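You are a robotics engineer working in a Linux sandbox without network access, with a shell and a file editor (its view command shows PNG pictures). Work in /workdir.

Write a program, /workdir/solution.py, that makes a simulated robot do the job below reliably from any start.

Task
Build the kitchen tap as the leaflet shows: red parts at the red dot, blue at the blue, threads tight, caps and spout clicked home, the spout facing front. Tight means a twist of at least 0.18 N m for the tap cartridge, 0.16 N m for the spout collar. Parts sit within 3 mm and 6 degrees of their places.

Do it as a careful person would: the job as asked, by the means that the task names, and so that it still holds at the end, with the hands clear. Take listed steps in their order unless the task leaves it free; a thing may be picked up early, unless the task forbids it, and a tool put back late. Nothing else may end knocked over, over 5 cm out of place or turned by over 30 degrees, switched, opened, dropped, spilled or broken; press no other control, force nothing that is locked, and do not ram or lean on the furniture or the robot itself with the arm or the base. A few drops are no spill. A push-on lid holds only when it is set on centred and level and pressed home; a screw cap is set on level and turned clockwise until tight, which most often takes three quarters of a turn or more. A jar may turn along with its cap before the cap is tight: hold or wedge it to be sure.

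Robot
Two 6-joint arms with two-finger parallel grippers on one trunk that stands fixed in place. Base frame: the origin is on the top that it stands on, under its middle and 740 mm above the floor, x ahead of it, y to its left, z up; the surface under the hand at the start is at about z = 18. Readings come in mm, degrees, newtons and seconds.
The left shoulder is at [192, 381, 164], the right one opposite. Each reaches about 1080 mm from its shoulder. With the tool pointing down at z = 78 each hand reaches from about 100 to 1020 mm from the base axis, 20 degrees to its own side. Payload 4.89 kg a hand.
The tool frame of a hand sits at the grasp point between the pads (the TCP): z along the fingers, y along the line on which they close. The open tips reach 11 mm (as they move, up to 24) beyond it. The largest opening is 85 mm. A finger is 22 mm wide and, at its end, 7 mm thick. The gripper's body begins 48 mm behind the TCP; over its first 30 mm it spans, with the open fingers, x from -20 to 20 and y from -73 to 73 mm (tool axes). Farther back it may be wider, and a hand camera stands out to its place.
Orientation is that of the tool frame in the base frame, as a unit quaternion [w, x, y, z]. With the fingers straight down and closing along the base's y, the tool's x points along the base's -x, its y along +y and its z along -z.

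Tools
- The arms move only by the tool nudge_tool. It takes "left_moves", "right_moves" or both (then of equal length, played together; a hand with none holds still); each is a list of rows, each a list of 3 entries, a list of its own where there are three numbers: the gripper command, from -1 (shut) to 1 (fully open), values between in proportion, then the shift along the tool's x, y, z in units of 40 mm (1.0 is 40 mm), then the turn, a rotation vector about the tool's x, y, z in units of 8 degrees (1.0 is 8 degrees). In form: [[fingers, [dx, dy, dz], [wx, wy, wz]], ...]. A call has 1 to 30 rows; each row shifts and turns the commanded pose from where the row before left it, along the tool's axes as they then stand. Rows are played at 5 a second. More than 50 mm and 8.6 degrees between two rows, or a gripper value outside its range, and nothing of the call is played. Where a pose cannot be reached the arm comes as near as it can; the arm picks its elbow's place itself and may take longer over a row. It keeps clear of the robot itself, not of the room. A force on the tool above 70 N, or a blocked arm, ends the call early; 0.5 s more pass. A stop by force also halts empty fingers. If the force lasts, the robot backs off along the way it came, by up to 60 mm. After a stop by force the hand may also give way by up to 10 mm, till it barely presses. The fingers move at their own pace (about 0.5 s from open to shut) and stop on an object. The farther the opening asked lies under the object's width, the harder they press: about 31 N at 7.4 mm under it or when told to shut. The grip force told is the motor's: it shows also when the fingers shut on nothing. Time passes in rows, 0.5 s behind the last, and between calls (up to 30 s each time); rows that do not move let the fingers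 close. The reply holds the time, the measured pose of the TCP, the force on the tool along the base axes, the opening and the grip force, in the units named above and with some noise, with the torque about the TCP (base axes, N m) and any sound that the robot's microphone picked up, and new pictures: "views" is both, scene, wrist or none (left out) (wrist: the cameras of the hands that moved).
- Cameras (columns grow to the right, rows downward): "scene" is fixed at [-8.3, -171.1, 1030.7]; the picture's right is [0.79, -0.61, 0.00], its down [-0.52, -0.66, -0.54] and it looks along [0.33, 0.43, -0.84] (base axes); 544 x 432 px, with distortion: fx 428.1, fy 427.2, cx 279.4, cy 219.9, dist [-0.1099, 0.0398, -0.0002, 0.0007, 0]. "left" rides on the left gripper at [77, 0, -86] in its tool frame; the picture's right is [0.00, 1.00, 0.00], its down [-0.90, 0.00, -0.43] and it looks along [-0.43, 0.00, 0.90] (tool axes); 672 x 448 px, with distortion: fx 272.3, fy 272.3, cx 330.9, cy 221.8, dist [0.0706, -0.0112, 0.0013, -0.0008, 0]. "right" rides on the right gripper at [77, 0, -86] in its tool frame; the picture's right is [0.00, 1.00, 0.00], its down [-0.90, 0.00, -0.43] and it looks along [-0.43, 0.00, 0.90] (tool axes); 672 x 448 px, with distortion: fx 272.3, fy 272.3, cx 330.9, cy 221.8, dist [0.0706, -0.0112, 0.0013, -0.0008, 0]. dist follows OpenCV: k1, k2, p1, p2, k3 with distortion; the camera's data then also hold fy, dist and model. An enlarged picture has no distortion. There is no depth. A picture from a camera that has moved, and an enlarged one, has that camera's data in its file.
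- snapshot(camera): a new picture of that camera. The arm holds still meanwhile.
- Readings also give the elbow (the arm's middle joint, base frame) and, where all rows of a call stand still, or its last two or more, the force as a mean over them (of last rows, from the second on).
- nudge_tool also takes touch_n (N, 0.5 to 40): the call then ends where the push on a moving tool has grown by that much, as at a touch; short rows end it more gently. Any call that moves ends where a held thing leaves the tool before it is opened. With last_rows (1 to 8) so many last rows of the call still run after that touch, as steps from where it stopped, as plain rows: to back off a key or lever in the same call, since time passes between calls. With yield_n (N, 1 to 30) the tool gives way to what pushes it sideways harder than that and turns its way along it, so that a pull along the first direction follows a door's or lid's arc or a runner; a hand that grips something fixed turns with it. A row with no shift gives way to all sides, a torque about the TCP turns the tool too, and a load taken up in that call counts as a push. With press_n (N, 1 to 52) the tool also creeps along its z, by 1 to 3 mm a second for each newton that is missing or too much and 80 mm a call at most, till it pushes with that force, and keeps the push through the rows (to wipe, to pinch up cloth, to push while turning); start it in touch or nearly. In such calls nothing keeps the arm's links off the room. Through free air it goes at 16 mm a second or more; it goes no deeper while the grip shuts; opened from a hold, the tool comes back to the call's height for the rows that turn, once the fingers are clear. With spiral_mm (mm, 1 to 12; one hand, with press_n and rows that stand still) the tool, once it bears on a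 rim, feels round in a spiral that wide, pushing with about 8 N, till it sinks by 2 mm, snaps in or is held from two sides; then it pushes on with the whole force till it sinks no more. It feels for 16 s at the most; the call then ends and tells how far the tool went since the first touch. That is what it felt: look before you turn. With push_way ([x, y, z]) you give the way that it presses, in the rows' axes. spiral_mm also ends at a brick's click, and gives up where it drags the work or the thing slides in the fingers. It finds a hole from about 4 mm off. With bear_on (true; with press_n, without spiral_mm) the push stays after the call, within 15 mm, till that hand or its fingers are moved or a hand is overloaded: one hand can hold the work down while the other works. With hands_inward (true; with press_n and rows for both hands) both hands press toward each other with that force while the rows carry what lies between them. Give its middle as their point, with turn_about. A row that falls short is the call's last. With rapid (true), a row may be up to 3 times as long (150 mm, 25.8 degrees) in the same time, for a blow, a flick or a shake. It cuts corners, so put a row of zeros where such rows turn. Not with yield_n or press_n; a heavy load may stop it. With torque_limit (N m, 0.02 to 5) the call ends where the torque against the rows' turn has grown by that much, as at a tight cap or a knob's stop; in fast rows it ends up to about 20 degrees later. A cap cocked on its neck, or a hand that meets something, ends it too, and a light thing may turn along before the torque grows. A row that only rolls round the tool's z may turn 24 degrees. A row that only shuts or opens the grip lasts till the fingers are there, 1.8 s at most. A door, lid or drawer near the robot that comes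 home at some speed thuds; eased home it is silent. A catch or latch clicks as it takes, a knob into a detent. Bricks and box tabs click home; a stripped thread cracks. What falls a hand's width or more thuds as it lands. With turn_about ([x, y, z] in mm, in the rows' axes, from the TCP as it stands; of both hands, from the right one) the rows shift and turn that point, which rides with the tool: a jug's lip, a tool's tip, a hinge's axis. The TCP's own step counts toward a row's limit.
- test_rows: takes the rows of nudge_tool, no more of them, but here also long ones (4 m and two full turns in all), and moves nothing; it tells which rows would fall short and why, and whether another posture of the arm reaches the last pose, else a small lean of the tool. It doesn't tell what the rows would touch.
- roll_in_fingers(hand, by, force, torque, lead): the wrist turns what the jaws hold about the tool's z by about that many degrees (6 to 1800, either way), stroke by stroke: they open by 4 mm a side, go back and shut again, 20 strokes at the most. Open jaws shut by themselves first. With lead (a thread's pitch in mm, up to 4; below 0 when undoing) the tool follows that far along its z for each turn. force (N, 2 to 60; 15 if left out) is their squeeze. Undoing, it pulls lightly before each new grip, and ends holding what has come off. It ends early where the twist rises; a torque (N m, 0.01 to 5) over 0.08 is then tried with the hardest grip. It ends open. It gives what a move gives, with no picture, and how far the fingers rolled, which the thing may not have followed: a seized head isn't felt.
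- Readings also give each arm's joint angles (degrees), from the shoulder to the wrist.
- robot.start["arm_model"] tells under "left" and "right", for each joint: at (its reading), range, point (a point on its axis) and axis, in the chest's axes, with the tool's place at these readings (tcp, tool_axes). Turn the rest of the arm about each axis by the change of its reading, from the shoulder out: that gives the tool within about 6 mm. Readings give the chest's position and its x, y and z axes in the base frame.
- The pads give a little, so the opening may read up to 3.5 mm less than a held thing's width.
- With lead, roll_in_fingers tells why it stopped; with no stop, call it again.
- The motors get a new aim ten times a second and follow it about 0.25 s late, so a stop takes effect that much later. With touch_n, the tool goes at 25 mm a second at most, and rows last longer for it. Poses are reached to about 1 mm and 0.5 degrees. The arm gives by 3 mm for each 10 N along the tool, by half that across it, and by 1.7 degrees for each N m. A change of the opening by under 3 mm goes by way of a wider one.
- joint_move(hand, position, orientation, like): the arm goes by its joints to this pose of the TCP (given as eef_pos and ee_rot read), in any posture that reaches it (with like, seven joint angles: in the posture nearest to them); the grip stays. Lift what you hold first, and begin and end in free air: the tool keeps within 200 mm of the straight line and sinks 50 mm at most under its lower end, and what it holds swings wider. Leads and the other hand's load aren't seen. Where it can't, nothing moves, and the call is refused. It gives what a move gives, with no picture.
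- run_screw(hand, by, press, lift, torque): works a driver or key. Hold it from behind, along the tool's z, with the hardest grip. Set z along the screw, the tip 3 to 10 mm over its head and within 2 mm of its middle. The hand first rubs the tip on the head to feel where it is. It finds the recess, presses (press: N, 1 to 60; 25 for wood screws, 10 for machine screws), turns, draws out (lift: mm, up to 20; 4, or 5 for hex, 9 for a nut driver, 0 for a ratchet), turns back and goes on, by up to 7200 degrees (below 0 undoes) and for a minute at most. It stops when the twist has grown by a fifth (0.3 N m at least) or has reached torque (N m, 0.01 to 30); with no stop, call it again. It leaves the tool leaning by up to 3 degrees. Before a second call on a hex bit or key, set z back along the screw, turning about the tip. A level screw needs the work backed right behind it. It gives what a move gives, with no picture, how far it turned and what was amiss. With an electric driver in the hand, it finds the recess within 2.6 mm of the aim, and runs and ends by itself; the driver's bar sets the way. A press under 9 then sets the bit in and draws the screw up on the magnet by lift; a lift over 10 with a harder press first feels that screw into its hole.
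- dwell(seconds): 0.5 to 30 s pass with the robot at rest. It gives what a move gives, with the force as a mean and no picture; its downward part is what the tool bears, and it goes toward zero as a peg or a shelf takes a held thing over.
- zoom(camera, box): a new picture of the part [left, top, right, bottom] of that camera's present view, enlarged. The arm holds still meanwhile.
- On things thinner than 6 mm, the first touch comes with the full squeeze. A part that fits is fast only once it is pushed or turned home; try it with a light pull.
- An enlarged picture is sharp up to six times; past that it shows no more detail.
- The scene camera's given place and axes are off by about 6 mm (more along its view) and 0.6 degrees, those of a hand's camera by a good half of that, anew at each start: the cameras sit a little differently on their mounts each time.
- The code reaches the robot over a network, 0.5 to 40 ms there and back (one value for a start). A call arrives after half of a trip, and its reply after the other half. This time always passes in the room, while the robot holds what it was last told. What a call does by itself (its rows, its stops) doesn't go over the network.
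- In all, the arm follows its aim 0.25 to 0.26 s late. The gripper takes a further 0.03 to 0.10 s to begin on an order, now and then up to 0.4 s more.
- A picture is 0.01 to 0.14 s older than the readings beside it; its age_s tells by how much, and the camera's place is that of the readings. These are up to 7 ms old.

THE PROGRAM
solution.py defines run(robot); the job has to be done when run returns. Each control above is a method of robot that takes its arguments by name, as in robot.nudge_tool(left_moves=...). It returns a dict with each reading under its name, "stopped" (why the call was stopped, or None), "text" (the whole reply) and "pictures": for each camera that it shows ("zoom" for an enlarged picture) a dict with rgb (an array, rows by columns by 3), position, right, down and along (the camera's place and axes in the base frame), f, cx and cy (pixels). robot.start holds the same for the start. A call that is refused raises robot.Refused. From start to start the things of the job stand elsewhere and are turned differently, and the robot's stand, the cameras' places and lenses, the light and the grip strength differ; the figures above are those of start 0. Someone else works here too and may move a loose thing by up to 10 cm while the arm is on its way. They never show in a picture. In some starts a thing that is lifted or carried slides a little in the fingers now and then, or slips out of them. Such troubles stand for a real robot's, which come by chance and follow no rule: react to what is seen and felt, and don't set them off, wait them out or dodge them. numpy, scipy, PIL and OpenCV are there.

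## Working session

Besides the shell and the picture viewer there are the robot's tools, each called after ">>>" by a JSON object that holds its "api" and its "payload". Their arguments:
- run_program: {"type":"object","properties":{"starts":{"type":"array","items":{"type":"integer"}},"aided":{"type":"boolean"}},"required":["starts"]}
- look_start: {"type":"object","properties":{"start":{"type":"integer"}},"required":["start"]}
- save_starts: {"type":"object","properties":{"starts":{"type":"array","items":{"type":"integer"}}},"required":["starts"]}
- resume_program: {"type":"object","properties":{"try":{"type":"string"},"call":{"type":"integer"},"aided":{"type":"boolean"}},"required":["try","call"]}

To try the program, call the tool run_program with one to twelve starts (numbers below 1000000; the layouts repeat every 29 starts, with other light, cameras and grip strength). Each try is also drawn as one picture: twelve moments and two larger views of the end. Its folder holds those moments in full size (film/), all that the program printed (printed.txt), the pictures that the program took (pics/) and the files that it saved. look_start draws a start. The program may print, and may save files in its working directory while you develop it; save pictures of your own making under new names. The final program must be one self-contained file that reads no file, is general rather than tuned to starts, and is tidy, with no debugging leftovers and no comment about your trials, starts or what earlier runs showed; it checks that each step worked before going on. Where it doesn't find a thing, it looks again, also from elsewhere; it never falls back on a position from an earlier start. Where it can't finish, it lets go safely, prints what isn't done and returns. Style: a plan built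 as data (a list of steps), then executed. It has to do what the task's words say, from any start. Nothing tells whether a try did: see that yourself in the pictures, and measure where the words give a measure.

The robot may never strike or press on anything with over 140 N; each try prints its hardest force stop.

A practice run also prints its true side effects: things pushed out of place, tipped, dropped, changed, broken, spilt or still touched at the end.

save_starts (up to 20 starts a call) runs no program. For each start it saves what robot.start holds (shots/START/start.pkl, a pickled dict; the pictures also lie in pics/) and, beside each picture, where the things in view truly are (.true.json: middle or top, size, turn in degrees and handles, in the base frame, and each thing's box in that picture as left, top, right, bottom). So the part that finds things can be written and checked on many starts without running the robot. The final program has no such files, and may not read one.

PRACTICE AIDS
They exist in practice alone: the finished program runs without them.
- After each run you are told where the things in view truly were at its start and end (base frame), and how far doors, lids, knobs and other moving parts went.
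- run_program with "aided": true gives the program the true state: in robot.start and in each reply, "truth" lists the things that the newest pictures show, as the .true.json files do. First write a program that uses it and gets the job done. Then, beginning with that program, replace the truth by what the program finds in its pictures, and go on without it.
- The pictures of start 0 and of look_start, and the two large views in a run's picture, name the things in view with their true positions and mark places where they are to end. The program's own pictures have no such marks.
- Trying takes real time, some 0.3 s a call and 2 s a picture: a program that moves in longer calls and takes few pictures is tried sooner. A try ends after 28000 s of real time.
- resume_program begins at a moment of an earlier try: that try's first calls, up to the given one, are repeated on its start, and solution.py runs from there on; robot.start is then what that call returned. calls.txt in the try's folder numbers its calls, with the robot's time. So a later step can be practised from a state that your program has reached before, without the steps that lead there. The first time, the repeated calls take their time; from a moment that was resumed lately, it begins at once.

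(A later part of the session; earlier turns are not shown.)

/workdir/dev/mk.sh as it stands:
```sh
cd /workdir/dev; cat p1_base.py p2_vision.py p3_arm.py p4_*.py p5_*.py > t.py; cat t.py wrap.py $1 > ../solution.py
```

View /workdir/dev/v.png

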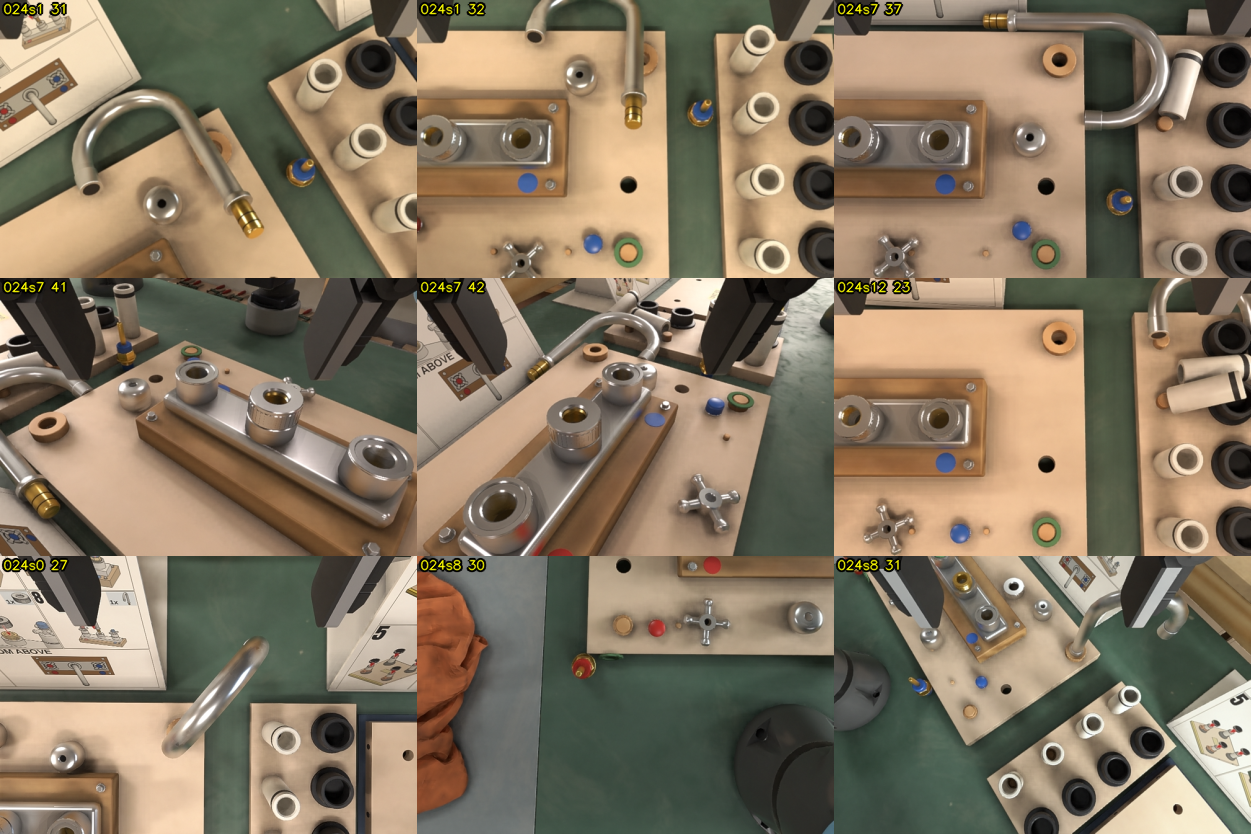

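```bash
cd /workdir/dev; sh mk.sh; wc -l p*.py; cat p1_base.py
```

```text
  424 p1_base.py
  268 p2_vision.py
  317 p3_arm.py
  323 p4_parts.py
  627 p5_task.py
   20 prof.py
 1979 total
"""Build the kitchen tap from its loose parts, in the order of the leaflet.

Lengths are in mm, angles in degrees, and poses are 4 x 4 matrices. A part's frame lies in the
middle of its underside, with z up along its axis. Parts are found by matching the edges and
colours of their known shapes to the pictures of the hand cameras.
"""
import re
from collections import Counter, namedtuple
from contextlib import suppress
from dataclasses import dataclass
from functools import cache
from itertools import chain, islice, pairwise, product, tee

import cv2
import numpy as np
from scipy.optimize import least_squares
from scipy.spatial.transform import Rotation
from scipy.special import softmax


class Trouble(Exception):
    """An action did not work as planned."""


class OutOfSight(Trouble):
    """A thing cannot be seen where it was looked for."""


# ---------------------------------------------------------------------------------------------
# Poses
# ---------------------------------------------------------------------------------------------

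norm = np.linalg.norm
inverse = np.linalg.inv
UP = np.array([0.0, 0.0, 1.0])
DOWN = np.diag([-1.0, 1.0, -1.0, 1.0])


def pose_of(place=(0, 0, 0), axes=np.eye(3)):
    pose = np.eye(4)
    pose[:3, :3], pose[:3, 3] = axes[:3, :3], place
    return pose


def shift(x=0.0, y=0.0, z=0.0):
    return pose_of((x, y, z))


def turn(x=0.0, y=0.0, z=0.0):
    return pose_of(axes=cv2.Rodrigues(np.radians([x, y, z]))[0])


def origin(pose):
    return pose[:3, 3]


def carry(pose, points):
    return np.asarray(points, float) @ pose[:3, :3].T + origin(pose)


def unit(vectors):
    return vectors / (norm(vectors, axis=-1, keepdims=True) + 1e-12)


def angle_between(a, b):
    return np.degrees(np.arccos(np.clip(unit(a) @ unit(b), -1, 1)))


def heading(vector):
    return np.degrees(np.arctan2(vector[1], vector[0]))


def wrapped(angle, period=360):
    return (angle + period / 2) % period - period / 2


def tilt_of(pose):
    return angle_between(pose[:3, 2], UP)


def alike(pose, other, distance):
    """Whether two poses are turned much the same way and lie within this distance."""
    change = pose - other
    return abs(change[:3, :3]).max() < 0.1 and norm(origin(change)) < distance


def turn_vector(pose):
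    return Rotation.from_matrix(pose[:3, :3]).as_rotvec(degrees=True)


# ---------------------------------------------------------------------------------------------
# Solids, for keeping clear of things
# ---------------------------------------------------------------------------------------------

Solid = namedtuple("Solid", "pose half round")


def box(xs, ys, zs):
    spans = np.array([xs, ys, zs], float)
    return Solid(pose_of(spans.mean(1)), np.ptp(spans, axis=1) / 2, False)


def along(start, end):
    """A pose at start whose z points to end."""
    z = unit(np.subtract(end, start, dtype=float))
    x = unit(np.cross([0, 1, 0] if abs(z[1]) < 0.9 else [1, 0, 0], z))
    return pose_of(start, np.column_stack([x, np.cross(z, x), z]))


def rod(start, end, radius):
    half = norm(np.subtract(end, start)) / 2
    return Solid(along(start, end) @ shift(z=half), np.array([radius, radius, half]), True)


def post(radius, low, high, x=0.0, y=0.0):
    return Solid(shift(x, y, (low + high) / 2), np.array([radius, radius, (high - low) / 2]), True)


def placed(pose, solids):
    return [solid._replace(pose=pose @ solid.pose) for solid in solids]


class Obstacles:
    """Signed distances to a set of solids."""

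    def __init__(self, solids):
        self.to_local = inverse([solid.pose for solid in solids])[:, :3]
        self.half = np.array([solid.half for solid in solids])[..., None]
        self.round = np.array([solid.round for solid in solids])

    def distances(self, points, which=slice(None)):
        """The distance of each point from each solid, one row for a solid."""
        local = np.abs(self.to_local[which] @ np.vstack([points.T, np.ones(len(points))]))
        is_round = self.round[which]
        local[is_round, 0] = np.hypot(local[is_round, 0], local[is_round, 1])
        local[is_round, 1] = 0
        local -= self.half[which]
        return norm(np.maximum(local, 0), axis=1) + np.minimum(local.max(1), 0)

    def gap(self, balls, enough=30.0):
        """The least distance of these balls (x, y, z, radius) from the solids, up to enough."""
        middle = balls[:, :3].mean(0, keepdims=True)
        reach = (norm(balls[:, :3] - middle, axis=1) + balls[:, 3]).max() + enough
        near = self.distances(middle)[:, 0] < reach
        if not near.any():
            return enough
        return min(enough, (self.distances(balls[:, :3], near) - balls[:, 3]).min())

    def hide(self, points, eye):
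        """Which of these points have a solid between them and the eye."""
        middle = points.mean(0)
        depths = np.geomspace(1, norm(eye - middle), 60)
        line = middle + np.outer(depths, unit(eye - middle))
        near = self.distances(line) < norm(points - middle, axis=1).max()
        rays = points[:, None] + unit(eye - points)[:, None] * depths[near.any(0), None]
        inside = (self.distances(rays.reshape(-1, 3), near.any(1)) < -0.8).any(0)
        return inside.reshape(rays.shape[:2]).any(1)


def as_balls(points, radius=0.0):
    return np.column_stack([points, np.full(len(points), radius)])


def carry_balls(pose, balls):
    return np.column_stack([carry(pose, balls[:, :3]), balls[:, 3]])


# ---------------------------------------------------------------------------------------------
# Shapes, for recognising things
# ---------------------------------------------------------------------------------------------

TINTS = {  # the logarithms of red over green and of blue over green
    "red": (0.85, -0.2), "blue": (-0.35, 0.45), "green": (-0.3, -0.37), "brass": (0.24, -0.66),
    "chrome": (0.06, -0.09), "board": (0.16, -0.21), "block": (0.31, -0.41), "mat": (-0.2, -0.17)}
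COLOURS = list(TINTS)


def half_planes(radius, spacing):
    """Matrices that take (radius, height) to points spread round the z axis."""
    angles = np.linspace(0, 2 * np.pi, max(12, int(2 * np.pi * radius / spacing)), endpoint=False)
    return np.array([[[np.cos(angle), np.sin(angle), 0], UP] for angle in angles])


def spaced(start, end, count):
    return start + np.outer((np.arange(count) + 0.5) / max(count, 1), end - start)


class Lathe:
    """A body of revolution. Its profile (radius, height) runs up the outside."""

    GRAIN = 0.125

    def __init__(self, profile, colour, pose=np.eye(4), creases=True, outline=True):
        self.profile = np.array(profile, float)
        self.colour, self.outline = COLOURS.index(colour), outline
        self.pose, self.to_local = pose, inverse(pose)
        runs = unit(np.diff(self.profile, axis=0))
        self.normals = np.column_stack([runs[:, 1], -runs[:, 0]])
        self.sharp = ((runs[1:] * runs[:-1]).sum(1) < np.cos(np.radians(32))) & creases
        corners = self.profile
        if norm(corners[0] - corners[-1]) > 0:
            corners = np.vstack([corners, [0, corners[-1, 1]], [0, corners[0, 1]]])
        self.low = np.array([0, corners[:, 1].min() - 1])
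        cells = np.round((corners - self.low) / self.GRAIN).astype(np.int32)
        section = cv2.fillPoly(np.zeros(cells.max(0)[::-1] + 8, np.uint8), [cells], 1)
        self.section = cv2.erode(section, np.ones((5, 5))) > 0

    def contains(self, points):
        local = carry(self.to_local, points)
        rows = ((local[..., 2] - self.low[1]) / self.GRAIN).astype(int)
        columns = (np.hypot(local[..., 0], local[..., 1]) / self.GRAIN).astype(int)
        height, width = self.section.shape
        return self.section[rows.clip(0, height - 1), columns.clip(0, width - 1)]

    @cache
    def rims(self, spacing):
        """Points round each corner of the profile, their tangents, both normals, and if sharp."""
        rims = []
        for k, corner in enumerate(self.profile[1:-1]):
            planes = half_planes(corner[0], spacing)
            rims.append((corner @ planes, np.cross(UP, planes[:, 0]), self.normals[k] @ planes,
                         self.normals[k + 1] @ planes, np.full(len(planes), self.sharp[k])))
        return [np.concatenate(column) for column in zip(*rims)]

    @cache
    def skin(self, spacing):
        """Points spread over the outer surface, and their normals."""
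        rings = [(np.zeros((0, 3)), np.zeros((0, 3)))]
        for start, end, normal in zip(self.profile, self.profile[1:], self.normals):
            if norm(end - start) > 2.5 and normal[0] > -0.5:
                for point in spaced(start, end, np.ceil(norm(end - start) / spacing)):
                    planes = half_planes(point[0], spacing)
                    rings.append((point @ planes, normal @ planes))
        return [np.concatenate(column) for column in zip(*rings)]

    def edges(self, eye, spacing):
        """Points and tangents of the creases and the outline, as seen from eye."""
        eye = carry(self.to_local, eye)
        points, tangents = [np.zeros((0, 3))], [np.zeros((0, 3))]
        if len(self.sharp):
            rim, runs, *normals, sharp = self.rims(spacing)
            below, above = ((normal * (eye - rim)).sum(1) > 0 for normal in normals)
            shown = np.where(sharp, below | above, below ^ above)
            points, tangents = [rim[shown]], [runs[shown]]
        for start, end, (out, up) in zip(self.profile, self.profile[1:], self.normals):
            lean, scale = out * start[0] - up * (eye[2] - start[1]), out * np.hypot(*eye[:2])
            if abs(lean) < abs(scale):
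                steps = spaced(start, end, round(norm(end - start) / spacing))
                for side in (-1, 1):
                    angle = np.arctan2(eye[1], eye[0]) + side * np.arccos(lean / scale)
                    plane = np.array([[np.cos(angle), np.sin(angle), 0], UP])
                    points.append(steps @ plane)
                    tangents.append((0 * steps + [-up, out]) @ plane)
        return carry(self.pose, np.vstack(points)), np.vstack(tangents) @ self.pose[:3, :3].T

    def faces(self, eye, spacing):
        """Points of the surface that is turned towards eye."""
        points, normals = self.skin(spacing)
        facing = (normals * unit(carry(self.to_local, eye) - points)).sum(1)
        return carry(self.pose, points[facing > 0.45])


class Shape:
    """A thing made of bodies of revolution, with simple solids that enclose it."""

    def __init__(self, lathes, solids, period=0):
        self.lathes, self.solids = lathes, solids
        self.colours = {lathe.colour for lathe in lathes if np.ptp(lathe.profile[:, 1]) > 2.5}
        self.period = period  # the least turn about z that leaves it unchanged; 0 if it is round
        rims = [carry(solid.pose, solid.half[1:] * [1, end] @ half_planes(solid.half[1], 6))
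                for solid in solids for end in (-1, 1)]
        self.hull = np.vstack(rims)
        self.middle = (self.hull.min(0) + self.hull.max(0)) / 2
        self.radius = norm(self.hull - self.middle, axis=1).max()
        self.leeway = max(2.0, self.radius / 30)  # how far off the edges of a rough match may be
        self.spread = np.repeat([1.25 * self.leeway, min(10, 500 / self.radius)], 3)

    def set_down(self, pose, floor):
        return shift(z=floor - carry(pose, self.hull)[:, 2].min()) @ pose

    def centred(self, place, axes):
        """The pose with these axes that has the shape's middle at the place."""
        return pose_of(place, axes) @ shift(*-self.middle)

    def in_sight(self, points, eye):
        depths = np.r_[0.7, 1.3, np.arange(2, 14, 1.0), np.linspace(14, 2 * self.radius, 24)]
        rays = points[:, None] + unit(eye - points)[:, None] * depths[:, None]
        return ~np.any([lathe.contains(rays).any(1) for lathe in self.lathes], axis=0)

    def edges(self, eye, spacing):
        found = [lathe.edges(eye, spacing) for lathe in self.lathes if lathe.outline]
        points, tangents = (np.vstack(column) for column in zip(*found))
        shown = self.in_sight(points, eye)
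        return points[shown], tangents[shown]

    def faces(self, eye, spacing):
        found = [lathe.faces(eye, spacing) for lathe in self.lathes]
        colours = np.repeat([lathe.colour for lathe in self.lathes], [len(f) for f in found])
        points = np.vstack(found)
        shown = self.in_sight(points, eye)
        return points[shown], colours[shown]


def washer_shape():
    profile = [(15.4, 0), (15.9, 0.5), (15.9, 2.5), (15.4, 3), (11, 3), (10.2, 2.2), (10.2, 0.8),
               (11, 0), (15.4, 0)]
    return Shape([Lathe(profile, "green")], [post(16, 0, 3)])


def cartridge_shape(colour):
    lathes = [Lathe([(0, 0), (8, 0), (9.6, 1.6), (9.6, 12.3), (0, 12.3)], colour),
              Lathe([(9.7, 12.3), (9.7, 19.6)], "brass"),
              Lathe([(9.7, 19.6), (14.8, 19.6), (14.8, 21.6), (12.4, 21.6)], "brass"),
              Lathe([(12.4, 21.6), (12.4, 32.6)], "brass", outline=False),
              Lathe([(0, 32.6), (11.3, 32.6), (11.3, 41.1), (9.8, 42.6), (3.9, 42.6)], colour),
              Lathe([(3.9, 42.6), (3.9, 74.1), (2.4, 75.6), (0, 75.6)], "brass")]
    return Shape(lathes, [post(10, 0, 20), post(15, 20, 22), post(13.5, 22, 33),
                          post(11.5, 33, 43), post(4, 43, 76)])


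def shroud_shape():
    profile = [(16.5, 0), (19.5, 0), (19.5, 17), (18.7, 20.5), (17.1, 23.2), (13.7, 25.7),
               (10, 26.6), (5.4, 26.6), (4.5, 25.7), (4.5, 23), (16.5, 22.4), (16.5, 0)]
    return Shape([Lathe(profile, "chrome")], [post(19.5, 0, 21), post(17, 21, 26.4)])


def handle_shape():
    hub = [(4.6, 0), (10.5, 0), (10.5, 15.2), (9.8, 16), (4.7, 16), (4.6, 0)]
    spoke = [(4.5, 10.5), (4, 19), (6.1, 23), (6.1, 26), (3.5, 29), (0, 29)]
    ends = [(29, 0, 9), (0, 29, 9), (-29, 0, 9), (0, -29, 9)]
    spokes = [Lathe(spoke, "chrome", along((0, 0, 9), end), creases=False) for end in ends]
    solids = [solid for lathe in spokes
              for solid in placed(lathe.pose, [post(4.5, 10, 21), post(6, 21, 28.5)])]
    return Shape([Lathe(hub, "chrome")] + spokes, [post(10.5, 0, 16)] + solids, period=90)


def cap_shape(colour):
    button = [(0, 2.5), (10.3, 2.5), (10.3, 11.9), (9.8, 11.9), (9.8, 15), (5.5, 16.5), (0, 17)]
    lathes = [Lathe([(0, 0), (10.3, 0), (10.3, 2.5)], "chrome"), Lathe(button, colour)]
    return Shape(lathes, [post(10.4, 0, 15), post(6, 15, 17)])


def collar_shape():
    profile = [(17, 0), (21.4, 0), (21.4, 17.2), (20.7, 18), (11.2, 18), (9.6, 16.5), (9.6, 14.5),
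               (17, 14.5), (17, 0)]
    return Shape([Lathe(profile, "chrome")], [post(21.5, 0, 18)])


ARCH_HEIGHT, ARCH_RADIUS, PLUG_LENGTH = 126.0, 60.0, 34.0


def on_arch(angle):
    """The pose on the spout's centre line this far round its bend, with z along the tube."""
    return shift(ARCH_RADIUS, 0, ARCH_HEIGHT) @ turn(y=angle) @ shift(-ARCH_RADIUS)


def stem_shape():
    """The spout's straight part. Its frame lies under the bead above the plug."""
    lathes = [Lathe([(0, -PLUG_LENGTH), (9.2, -PLUG_LENGTH), (9.2, 0)], "brass"),
              Lathe([(0, 0), (13.7, 0), (13.7, 2), (11.1, 9), (0, 9)], "chrome"),
              Lathe([(10.2, 10), (10.2, ARCH_HEIGHT)], "chrome")]
    tube = [post(11.5, low, low + 29) for low in np.arange(10, ARCH_HEIGHT, 29)]
    return Shape(lathes, [post(9.2, -PLUG_LENGTH, 0), post(14, 0, 10), *tube])


def spout_shape():
    """The whole spout, in the frame of its stem, with x towards the outlet."""
    stem, outlet = stem_shape(), 2 * ARCH_RADIUS
    line = [origin(on_arch(angle)) for angle in range(0, 181, 15)] + [np.array([outlet, 0, 119])]
    lathes = [Lathe([(10.2, 0), (10.2, norm(b - a))], "chrome", along(a, b))
              for a, b in pairwise(line)]
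    lathes += [Lathe([(0, 102.7), (12.2, 102.7), (12.2, 119), (0, 119)], "chrome", shift(outlet))]
    solids = [rod(a, b, 11.5) for a, b in pairwise(line)] + [post(13, 100, 119, outlet)]
    return Shape(stem.lathes + lathes, stem.solids + solids, period=360)


# ---------------------------------------------------------------------------------------------
# The work station, in the tap's frame: on the bench under the middle port, x to the back
# ---------------------------------------------------------------------------------------------

BOARD_HALF, BOARD_TOP = np.array([150.0, 240.0]), 26.0
PORT_OFFSET, DOT_OFFSET, DOT_RADIUS, DOT_TOP = 85.0, 41.0, 11.0, 56.0
PORT_TOP, THREAD_TOP = 101.6, 108.0
WASHER_PEGS, WASHER_PEG_TOP = [(-115, 195), (-115, -195)], 35.0
SMALL_PEGS = [(-115, 125), (-115, -45), (-115, -125), (110, 195)]
BOARD_HOLES = [(-40, 195), (-40, -195)]
SPOUT_HOLDER = np.array([109.0, -209.0, 38.0])


def dot_shape(colour):
    profile = [(DOT_RADIUS, -0.1), (DOT_RADIUS, 0), (0, 0)]
    return Shape([Lathe(profile, colour)], [post(DOT_RADIUS, -0.1, 0)])


def thread_shape():
    profile = [(15.6, -0.1), (15.6, 0), (10.9, 0), (9.55, -1.7), (9.55, -3), (15.6, -0.1)]
    return Shape([Lathe(profile, "brass")], [post(15.6, -3, 0)])


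LANDMARKS = [(dot_shape("red"), (-DOT_OFFSET, PORT_OFFSET, DOT_TOP)),
             (dot_shape("blue"), (-DOT_OFFSET, -PORT_OFFSET, DOT_TOP)),
             (thread_shape(), (0, 0, THREAD_TOP))]

BENCH = [box((-2000, 2000), (-2000, 2000), (-100, 0))]
BOARD = [box((-150, 150), (-240, 240), (0, BOARD_TOP))]
WASHER_SEATS = [post(12.5, BOARD_TOP, WASHER_PEG_TOP, *peg) for peg in WASHER_PEGS]
PEGS = ([post(9.5, BOARD_TOP, 38, *peg) for peg in WASHER_PEGS]
        + [post(3.7, BOARD_TOP, 33, *peg) for peg in SMALL_PEGS])
HOLDER = [post(20, BOARD_TOP, SPOUT_HOLDER[2], *SPOUT_HOLDER[:2])]
BLOCK = [box((-55, 55), (-125, 125), (BOARD_TOP, DOT_TOP))]
DECK = [box((-27, 27), (-113, 113), (DOT_TOP, 77))]
SIDE_PORTS = [post(21, 77, PORT_TOP, 0, side * PORT_OFFSET) for side in (-1, 1)]
MIDDLE_PORT = [post(22, 77, 94), post(16.7, 94, THREAD_TOP)]
BOLTS = [post(6, DOT_TOP, 63, x, y) for x in (-43, 43) for y in (-111, 111)]
LEAFLET = placed(shift(155) @ turn(y=24), [box((0, 300), (-1000, 300), (-50, 310))])
RACK = [box((-150, 150), (-900, -300), (0, 18))]
ON_RACK = ([box((-150, 150), (-900, -460), (18, 60))]
           + [solid for x in (-115, -40, 35, 110)
              for solid in (post(21, 18, 103, x, -335), post(30, 18, 44, x, -415))])
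SUPPORTS = BENCH + RACK + BOARD + WASHER_SEATS + BLOCK + DECK
UPRIGHTS = HOLDER + SIDE_PORTS + MIDDLE_PORT + BOLTS + LEAFLET + ON_RACK
FIXTURES = SUPPORTS + UPRIGHTS + PEGS
FLOORS = np.array([solid.pose[2, 3] + solid.half[2] for solid in SUPPORTS])
USUAL_FLOORS = FLOORS[FLOORS < DOT_TOP]
```

```bash
cd /workdir/dev; cat p3_arm.py
```

```text
# ---------------------------------------------------------------------------------------------
# The arms' geometry
# ---------------------------------------------------------------------------------------------

FULL_OPENING, PAD_HALF = 85.0, 11.0
ROOM, TRAVEL_HEIGHT = 12.0, 150.0  # the gap to keep while travelling, and the least height
OWN_ROOM = 17.0  # the gap that the robot keeps between its hand and its arm
CAMERA_POLE = [post(55, 0, 1000)]


def tip_reach(opening):
    """How far the finger tips reach beyond the TCP; they swing forward as they close."""
    return np.sqrt(57.5 ** 2 - (opening / 2 - 5.7) ** 2) - 33.0


def finger_solids(opening):
    """Boxes in the tool frame that cover what the fingers hide from the camera."""
    half, tip = opening / 2, tip_reach(opening)
    pieces = [(PAD_HALF, 0, 7, tip - 10, tip), (PAD_HALF, 0, 14, tip - 38, tip - 7),
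              (20, -2, 36, -70, tip - 36)]
    return [box((-x, x), (side * (half + inner), side * (half + outer)), zs)
            for x, inner, outer, *zs in pieces for side in (-1, 1)]


@cache
def hand_balls(opening):
    """Balls in the tool frame that cover the fingers closely and the rest with some margin."""
    half, tip = opening / 2, tip_reach(opening)
    section = [(0, 0), (3.5, 0), (7, 0), (0, 5), (11.5, 7), (0, 11), (13.5, 12), (0, 18),
               (13.5, 19), (0, 26), (13.5, 27), (0, 34), (14, 35)]
    balls = [(84, 0, -102, 32), (55, 0, -118, 22)]
    balls += [(0, 0, z, 46) for z in (-118, -145, -175, -205)]
    balls += [(*point, 10) for point in (36, -86) @ half_planes(36, 14)]
    for side in (-1, 1):
        balls += [(x, side * (half + out), tip - back, 0)
                  for out, back in section for x in np.linspace(-PAD_HALF, PAD_HALF, 5)]
        knuckle, crank = np.array([half + 25, tip - 51]), np.array([60, 1.8 * tip - 108])
        links = [(half + 8, tip - 46), knuckle, (knuckle + crank) / 2, crank,
                 (half / 2 + 10, tip / 2 - 62), (0, -74), (22, -78), (36, -90)]
        balls += [(x, side * y, z, 11.5) for y, z in links for x in (-10, 10)]
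        balls += [(side * 14, y, -92, 22) for y in (-16, 16)]
    return np.array(balls, float)


def steps_between(start, goal, stride=13.0):
    change = inverse(start) @ goal
    return max(norm(origin(change)) / stride, norm(turn_vector(change)) / 2.6)


def straight(start, goal, stride=13.0):
    """Evenly spaced poses on the straight way to the goal."""
    change, count = inverse(start) @ goal, int(np.ceil(steps_between(start, goal, stride) - 1e-6))
    return [start @ shift(*origin(change) * share) @ turn(*turn_vector(change) * share)
            for share in np.linspace(0, 1, count + 1)[1:]]


class Arm:
    """Kinematics of one arm, in the elbow-up posture."""

    def __init__(self, name, start):
        model = start["arm_model"][name]
        points = np.array(model["point"] + [model["tcp"]]) + start["chest position"]
        across = unit(points[1] - points[0])
        flat = points - np.outer((points - points[0]) @ across, across)
        self.name, self.base, self.side = name, points[0], np.sign(model["axis"][0][2])
        self.upper, self.fore = norm(flat[3] - flat[1]), norm(flat[4] - flat[3])
        self.offset = (points[5] - points[0]) @ across
        self.link = abs((points[7] - points[5]) @ model["axis"][5])
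        self.hand = np.sqrt(norm(points[7] - points[5]) ** 2 - self.link ** 2)
        self.limits = np.delete(model["range"], 2, axis=0) + [3, -3]

    def plane(self, swing):
        """The directions along the arm's plane and across it, towards the wrist's side."""
        cos, sin = np.cos(swing), np.sin(swing)
        return np.array([cos, sin, 0]), self.side * np.array([-sin, cos, 0])

    def joints_for(self, tool):
        """The joint angles that give this pose of the tool, or None."""
        x, y, z = tool[:3, :3].T
        wrist = origin(tool) - self.hand * z - self.base
        if norm(wrist[:2]) < self.offset + 5:
            return None
        swing = np.radians(heading(wrist)) - self.side * np.arcsin(self.offset / norm(wrist[:2]))
        ahead, across = self.plane(swing)
        lean = np.arctan2(z @ ahead, z[2]) % (2 * np.pi) - np.pi / 2
        link = np.sin(lean) * ahead + np.cos(lean) * UP
        out, high = (wrist - self.link * link) @ np.array([ahead, UP]).T
        upper, fore = self.upper, self.fore
        cos = (out ** 2 + high ** 2 - upper ** 2 - fore ** 2) / (2 * upper * fore)
        if not -1 < cos < 0.97 or abs(z @ across) > 0.9:
            return None
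        elbow = np.arccos(cos)
        shoulder = np.arctan2(out, high) - np.arctan2(fore * np.sin(elbow), upper + fore * cos)
        joints = np.degrees([self.side * swing, shoulder, elbow,
                             shoulder + elbow + np.pi / 2 - lean, np.arccos(z @ across),
                             self.side * np.arctan2(y @ link, -x @ link)])
        joints[0] = wrapped(joints[0])
        return joints if np.all(joints == joints.clip(*self.limits.T)) else None

    def links(self, joints):
        """The tool's pose, the places of elbow and wrist joints, and the shoulder's axis."""
        q = np.radians(joints)
        ahead, across = self.plane(self.side * q[0])
        lean = q[1] + q[2] + np.pi / 2 - q[3]
        upper, fore, link, down = (np.sin(a) * ahead + np.cos(a) * UP
                                   for a in (q[1], q[1] + q[2], lean, lean + np.pi / 2))
        places = self.base + np.cumsum([self.upper * upper, self.fore * fore, self.offset * across,
                                        self.link * link], axis=0)
        z = np.sin(q[4]) * down + np.cos(q[4]) * across
        flange = pose_of(places[3] + self.hand * z, np.column_stack([-link, np.cross(link, z), z]))
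        return flange @ turn(z=self.side * joints[5]), places, across

    def trunk(self, joints):
        """Solids for the arm's foot, shoulder and upper arm."""
        _, (elbow, *_), across = self.links(joints)
        side = self.offset * across
        return [post(78, 0, 25, *self.base[:2]), post(64, 0, self.base[2] + 70, *self.base[:2]),
                rod(self.base, self.base + 1.55 * side, 66),
                rod(self.base + side, elbow + side, 56)]

    def gap(self, tool, load, obstacles, own_room=OWN_ROOM):
        """How clear the arm and its load (balls in the tool frame) are; -inf if out of reach."""
        joints = self.joints_for(tool)
        if joints is None:
            return -np.inf
        load = carry_balls(tool, load)
        load_gap = obstacles.gap(load)
        if load_gap < -5:
            return load_gap
        _, places, across = self.links(joints)
        own_gap = Obstacles(self.trunk(joints)).gap(np.vstack([load, [*places[2], 82]])) - own_room
        side = self.offset * across
        limbs = [(self.base, self.base + 1.15 * side, 75), (self.base + side, places[0] + side, 60),
                 *((a, b, 60) for a, b in zip(places, places[1:]))]
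        balls = np.vstack([as_balls(np.linspace(a, b, 9), radius) for a, b, radius in limbs])
        return min(load_gap, own_gap, obstacles.gap(balls))

    def swing(self, start, goal):
        """Closely spaced poses along the way on which all joints turn evenly."""
        ends = self.joints_for(start), self.joints_for(goal)
        if ends[0] is None or ends[1] is None:
            return straight(start, goal)
        rough = [self.links(joints)[0] for joints in np.linspace(*ends, 9)]
        count = int(np.ceil(8.3 * max(map(steps_between, rough, rough[1:]))))
        return [self.links(joints)[0] for joints in np.linspace(*ends, count + 1)[1:]]

    def raised(self, tool, height, slant=0):
        """The pose lifted to this height, on a line that may slant away from the arm's foot."""
        outwards = unit((origin(tool) - self.base) * [1, 1, 0])
        return shift(*(UP + slant * outwards) * max(0, height - tool[2, 3])) @ tool

    def routes(self, start, goal, load, obstacles, least_room):
        """The ways to the goal that keep clear, from the lowest, with one pose for each row."""
        def gap(pose):
            return self.gap(pose, load, obstacles, own_room=OWN_ROOM - room)

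        room = min(ROOM, self.gap(goal, load, obstacles) - 1)
        if room < least_room:
            return
        room_at_start = min(room, gap(start) - 1.5)
        far = norm((origin(goal) - origin(start))[:2]) > 40
        top = max(start[2, 3], goal[2, 3], far * TRAVEL_HEIGHT)
        for slant, rise in product((0, 0.3), (0, 25, 50, 80, 120, 170, 230, 300)):
            first, last = (self.raised(end, top + rise, slant) for end in (start, goal))
            legs = [straight(start, first), self.swing(first, last), straight(last, goal)]
            if all(gap(pose) >= needed
                   for leg, needed in zip(legs, (room_at_start, room, room)) for pose in leg):
                yield [pose for leg in legs for pose in leg[::-3][::-1] + leg[-1:]] + [goal] * 2


# ---------------------------------------------------------------------------------------------
# Moving, gripping and looking with one hand
# ---------------------------------------------------------------------------------------------

MOST_ROWS, ROW_SHIFT, ROW_TURN = 30, 40.0, 8.0
CAMERA_DOWN = pose_of(axes=np.array([[0.0, 1, 0], [1, 0, 0], [0, 0, -1]]))


class Hand(Arm):
    """An arm of the robot, with its gripper and its camera."""

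    def __init__(self, name, robot):
        super().__init__(name, robot.start)
        self.robot, self.reading = robot, robot.start
        self.lens = robot.start["pictures"][name]
        axes = np.column_stack([self.lens[axis] for axis in ("right", "down", "along")])
        camera = pose_of(self.lens["position"], Rotation.from_matrix(axes).as_matrix())
        self.mount = inverse(self.pose) @ camera
        self.aim, self.opening = self.pose, FULL_OPENING
        self.clicked = False

    def read(self, quantity):
        return np.array(self.reading[f"{self.name}_{quantity}"])

    @property
    def pose(self):
        axes = Rotation.from_quat(np.roll(self.read("ee_rot"), -1)).as_matrix()
        return pose_of(self.read("eef_pos"), axes)

    @property
    def width(self):
        return float(self.read("width"))

    @property
    def gripping(self):
        return self.read("grip_force") > 2.5 and self.width > 2

    @property
    def joints(self):
        return np.delete(self.read("joint angles"), 2)

    def ask(self, tool, **arguments):
        try:
            return getattr(self.robot, tool)(**arguments)
        except self.robot.Refused as refusal:
            raise Trouble(f"the robot refused: {refusal}") from refusal

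    def act(self, tool, **arguments):
        """Runs one of the robot's moving tools, and tells why it stopped early, if it did."""
        self.reading = self.ask(tool, **arguments)
        self.clicked |= bool(re.search("heard:.*(snap|click)", self.reading["text"]))
        return self.reading["stopped"]

    def moves(self, poses):
        steps = [inverse(before) @ after for before, after in zip([self.aim] + poses, poses)]
        fingers = float(np.clip(2 * self.opening / FULL_OPENING - 1, -1, 1))
        rows = np.round([[origin(s) / ROW_SHIFT, turn_vector(s) / ROW_TURN] for s in steps], 6)
        return {f"{self.name}_moves": [[fingers, *row] for row in rows.tolist()]}

    def reaches(self, poses):
        """Whether the robot finds the way through these poses within its reach."""
        stride = int(np.ceil(len(poses) / MOST_ROWS))
        reply = self.ask("test_rows", **self.moves(poses[::-stride][::-1]))
        return "fall short" not in reply["text"]

    def travel(self, goal):
        """A measure of how far the joints have to turn for the tool to get to the goal."""
        joints = self.joints_for(goal)
        return np.inf if joints is None else abs(joints - self.joints) @ [2, 1, 1, 1, 1, 0.3]

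    def follow(self, poses, **options):
        """Goes through the poses, one in each row."""
        for first in range(0, len(poses), MOST_ROWS):
            batch = poses[first:first + MOST_ROWS]
            stopped = self.act("nudge_tool", **self.moves(batch), **options)
            self.aim = batch[-1]
            if stopped or steps_between(self.pose, self.aim) > 1:
                self.aim = self.pose
                raise Trouble(stopped or "the arm did not get there")

    def slide(self, goal, touch):
        """Moves slowly in a straight line, unless something pushes back with touch newtons."""
        self.follow(straight(self.aim, goal, stride=6) + [goal], touch_n=touch)

    def settle(self, goal):
        """Makes a short move as exactly as the arm can."""
        self.aim = goal
        quaternion = np.roll(Rotation.from_matrix(goal[:3, :3]).as_quat(), 1)
        stopped = self.act("joint_move", hand=self.name, position=origin(goal).tolist(),
                           orientation=quaternion.tolist(), like=self.read("joint angles").tolist())
        self.act("dwell", seconds=0.5)
        if stopped:
            self.aim = self.pose
            raise Trouble(stopped)

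    def set_opening(self, opening):
        self.opening = opening
        self.follow([self.aim])

    def creep(self, way, force, rows=6, **options):
        """Goes along the way while the rows last or until it bears, and tells how far it went."""
        before = origin(self.pose)
        self.act("nudge_tool", **self.moves([self.aim] * rows), press_n=force,
                 push_way=(way @ self.pose[:3, :3]).tolist(), **options)
        self.aim = self.pose
        return (origin(self.pose) - before) @ way

    def press(self, force, distance=0.0):
        """Goes down, by about the distance, until the tool bears with this force."""
        while distance > -10 and self.gripping:
            gone = self.creep(-UP, force, rows=int(np.clip(5 + distance / 2, 6, MOST_ROWS)))
            if gone < 0.4:
                break
            distance -= gone

    def roll(self, pitch, torque):
        """Turns what the fingers hold clockwise for a while, and tells whether it became tight."""
        stopped = self.act("roll_in_fingers", hand=self.name, by=1800, lead=pitch, torque=torque)
        self.aim, self.opening = self.pose, self.width
        return "rose to the torque" in (stopped or "")

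    def aimed_at(self, target, distance, pitch, yaw):
        """The pose of the tool that points the camera at the target; pitch 0 is straight down."""
        camera = shift(*target) @ turn(z=yaw) @ turn(y=-pitch) @ shift(z=distance) @ CAMERA_DOWN
        return camera @ inverse(self.mount)

    def eye_at(self, tool):
        return origin(tool @ self.mount)

    def frame_for(self, points):
        """The box of the camera's present view that takes in these points."""
        local = carry(inverse(self.pose @ self.mount), points)
        rays = local[:, :2] / np.maximum(local[:, 2:], 1)
        spread = np.minimum((rays ** 2).sum(1, keepdims=True), 2.5)
        rays *= 1 + self.lens["dist"][0] * spread + self.lens["dist"][1] * spread ** 2
        pixels = rays * self.lens["f"] + [self.lens["cx"], self.lens["cy"]]
        whole = np.array(self.lens["rgb"].shape[1::-1])
        size = whole * np.clip((np.ptp(pixels, axis=0) / whole).max(), 1 / 6, 1)
        corner = np.clip((pixels.min(0) + pixels.max(0) - size) / 2, 0, whole - size)
        return [int(edge) for edge in (*corner, *(corner + size))]

    def look(self, points):
        picture = self.ask("zoom", camera=self.name, box=self.frame_for(points))["pictures"]["zoom"]
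        own = placed(self.pose, finger_solids(self.width)) + self.trunk(self.joints)
        return View(picture, self.pose, self.mount, own)
```

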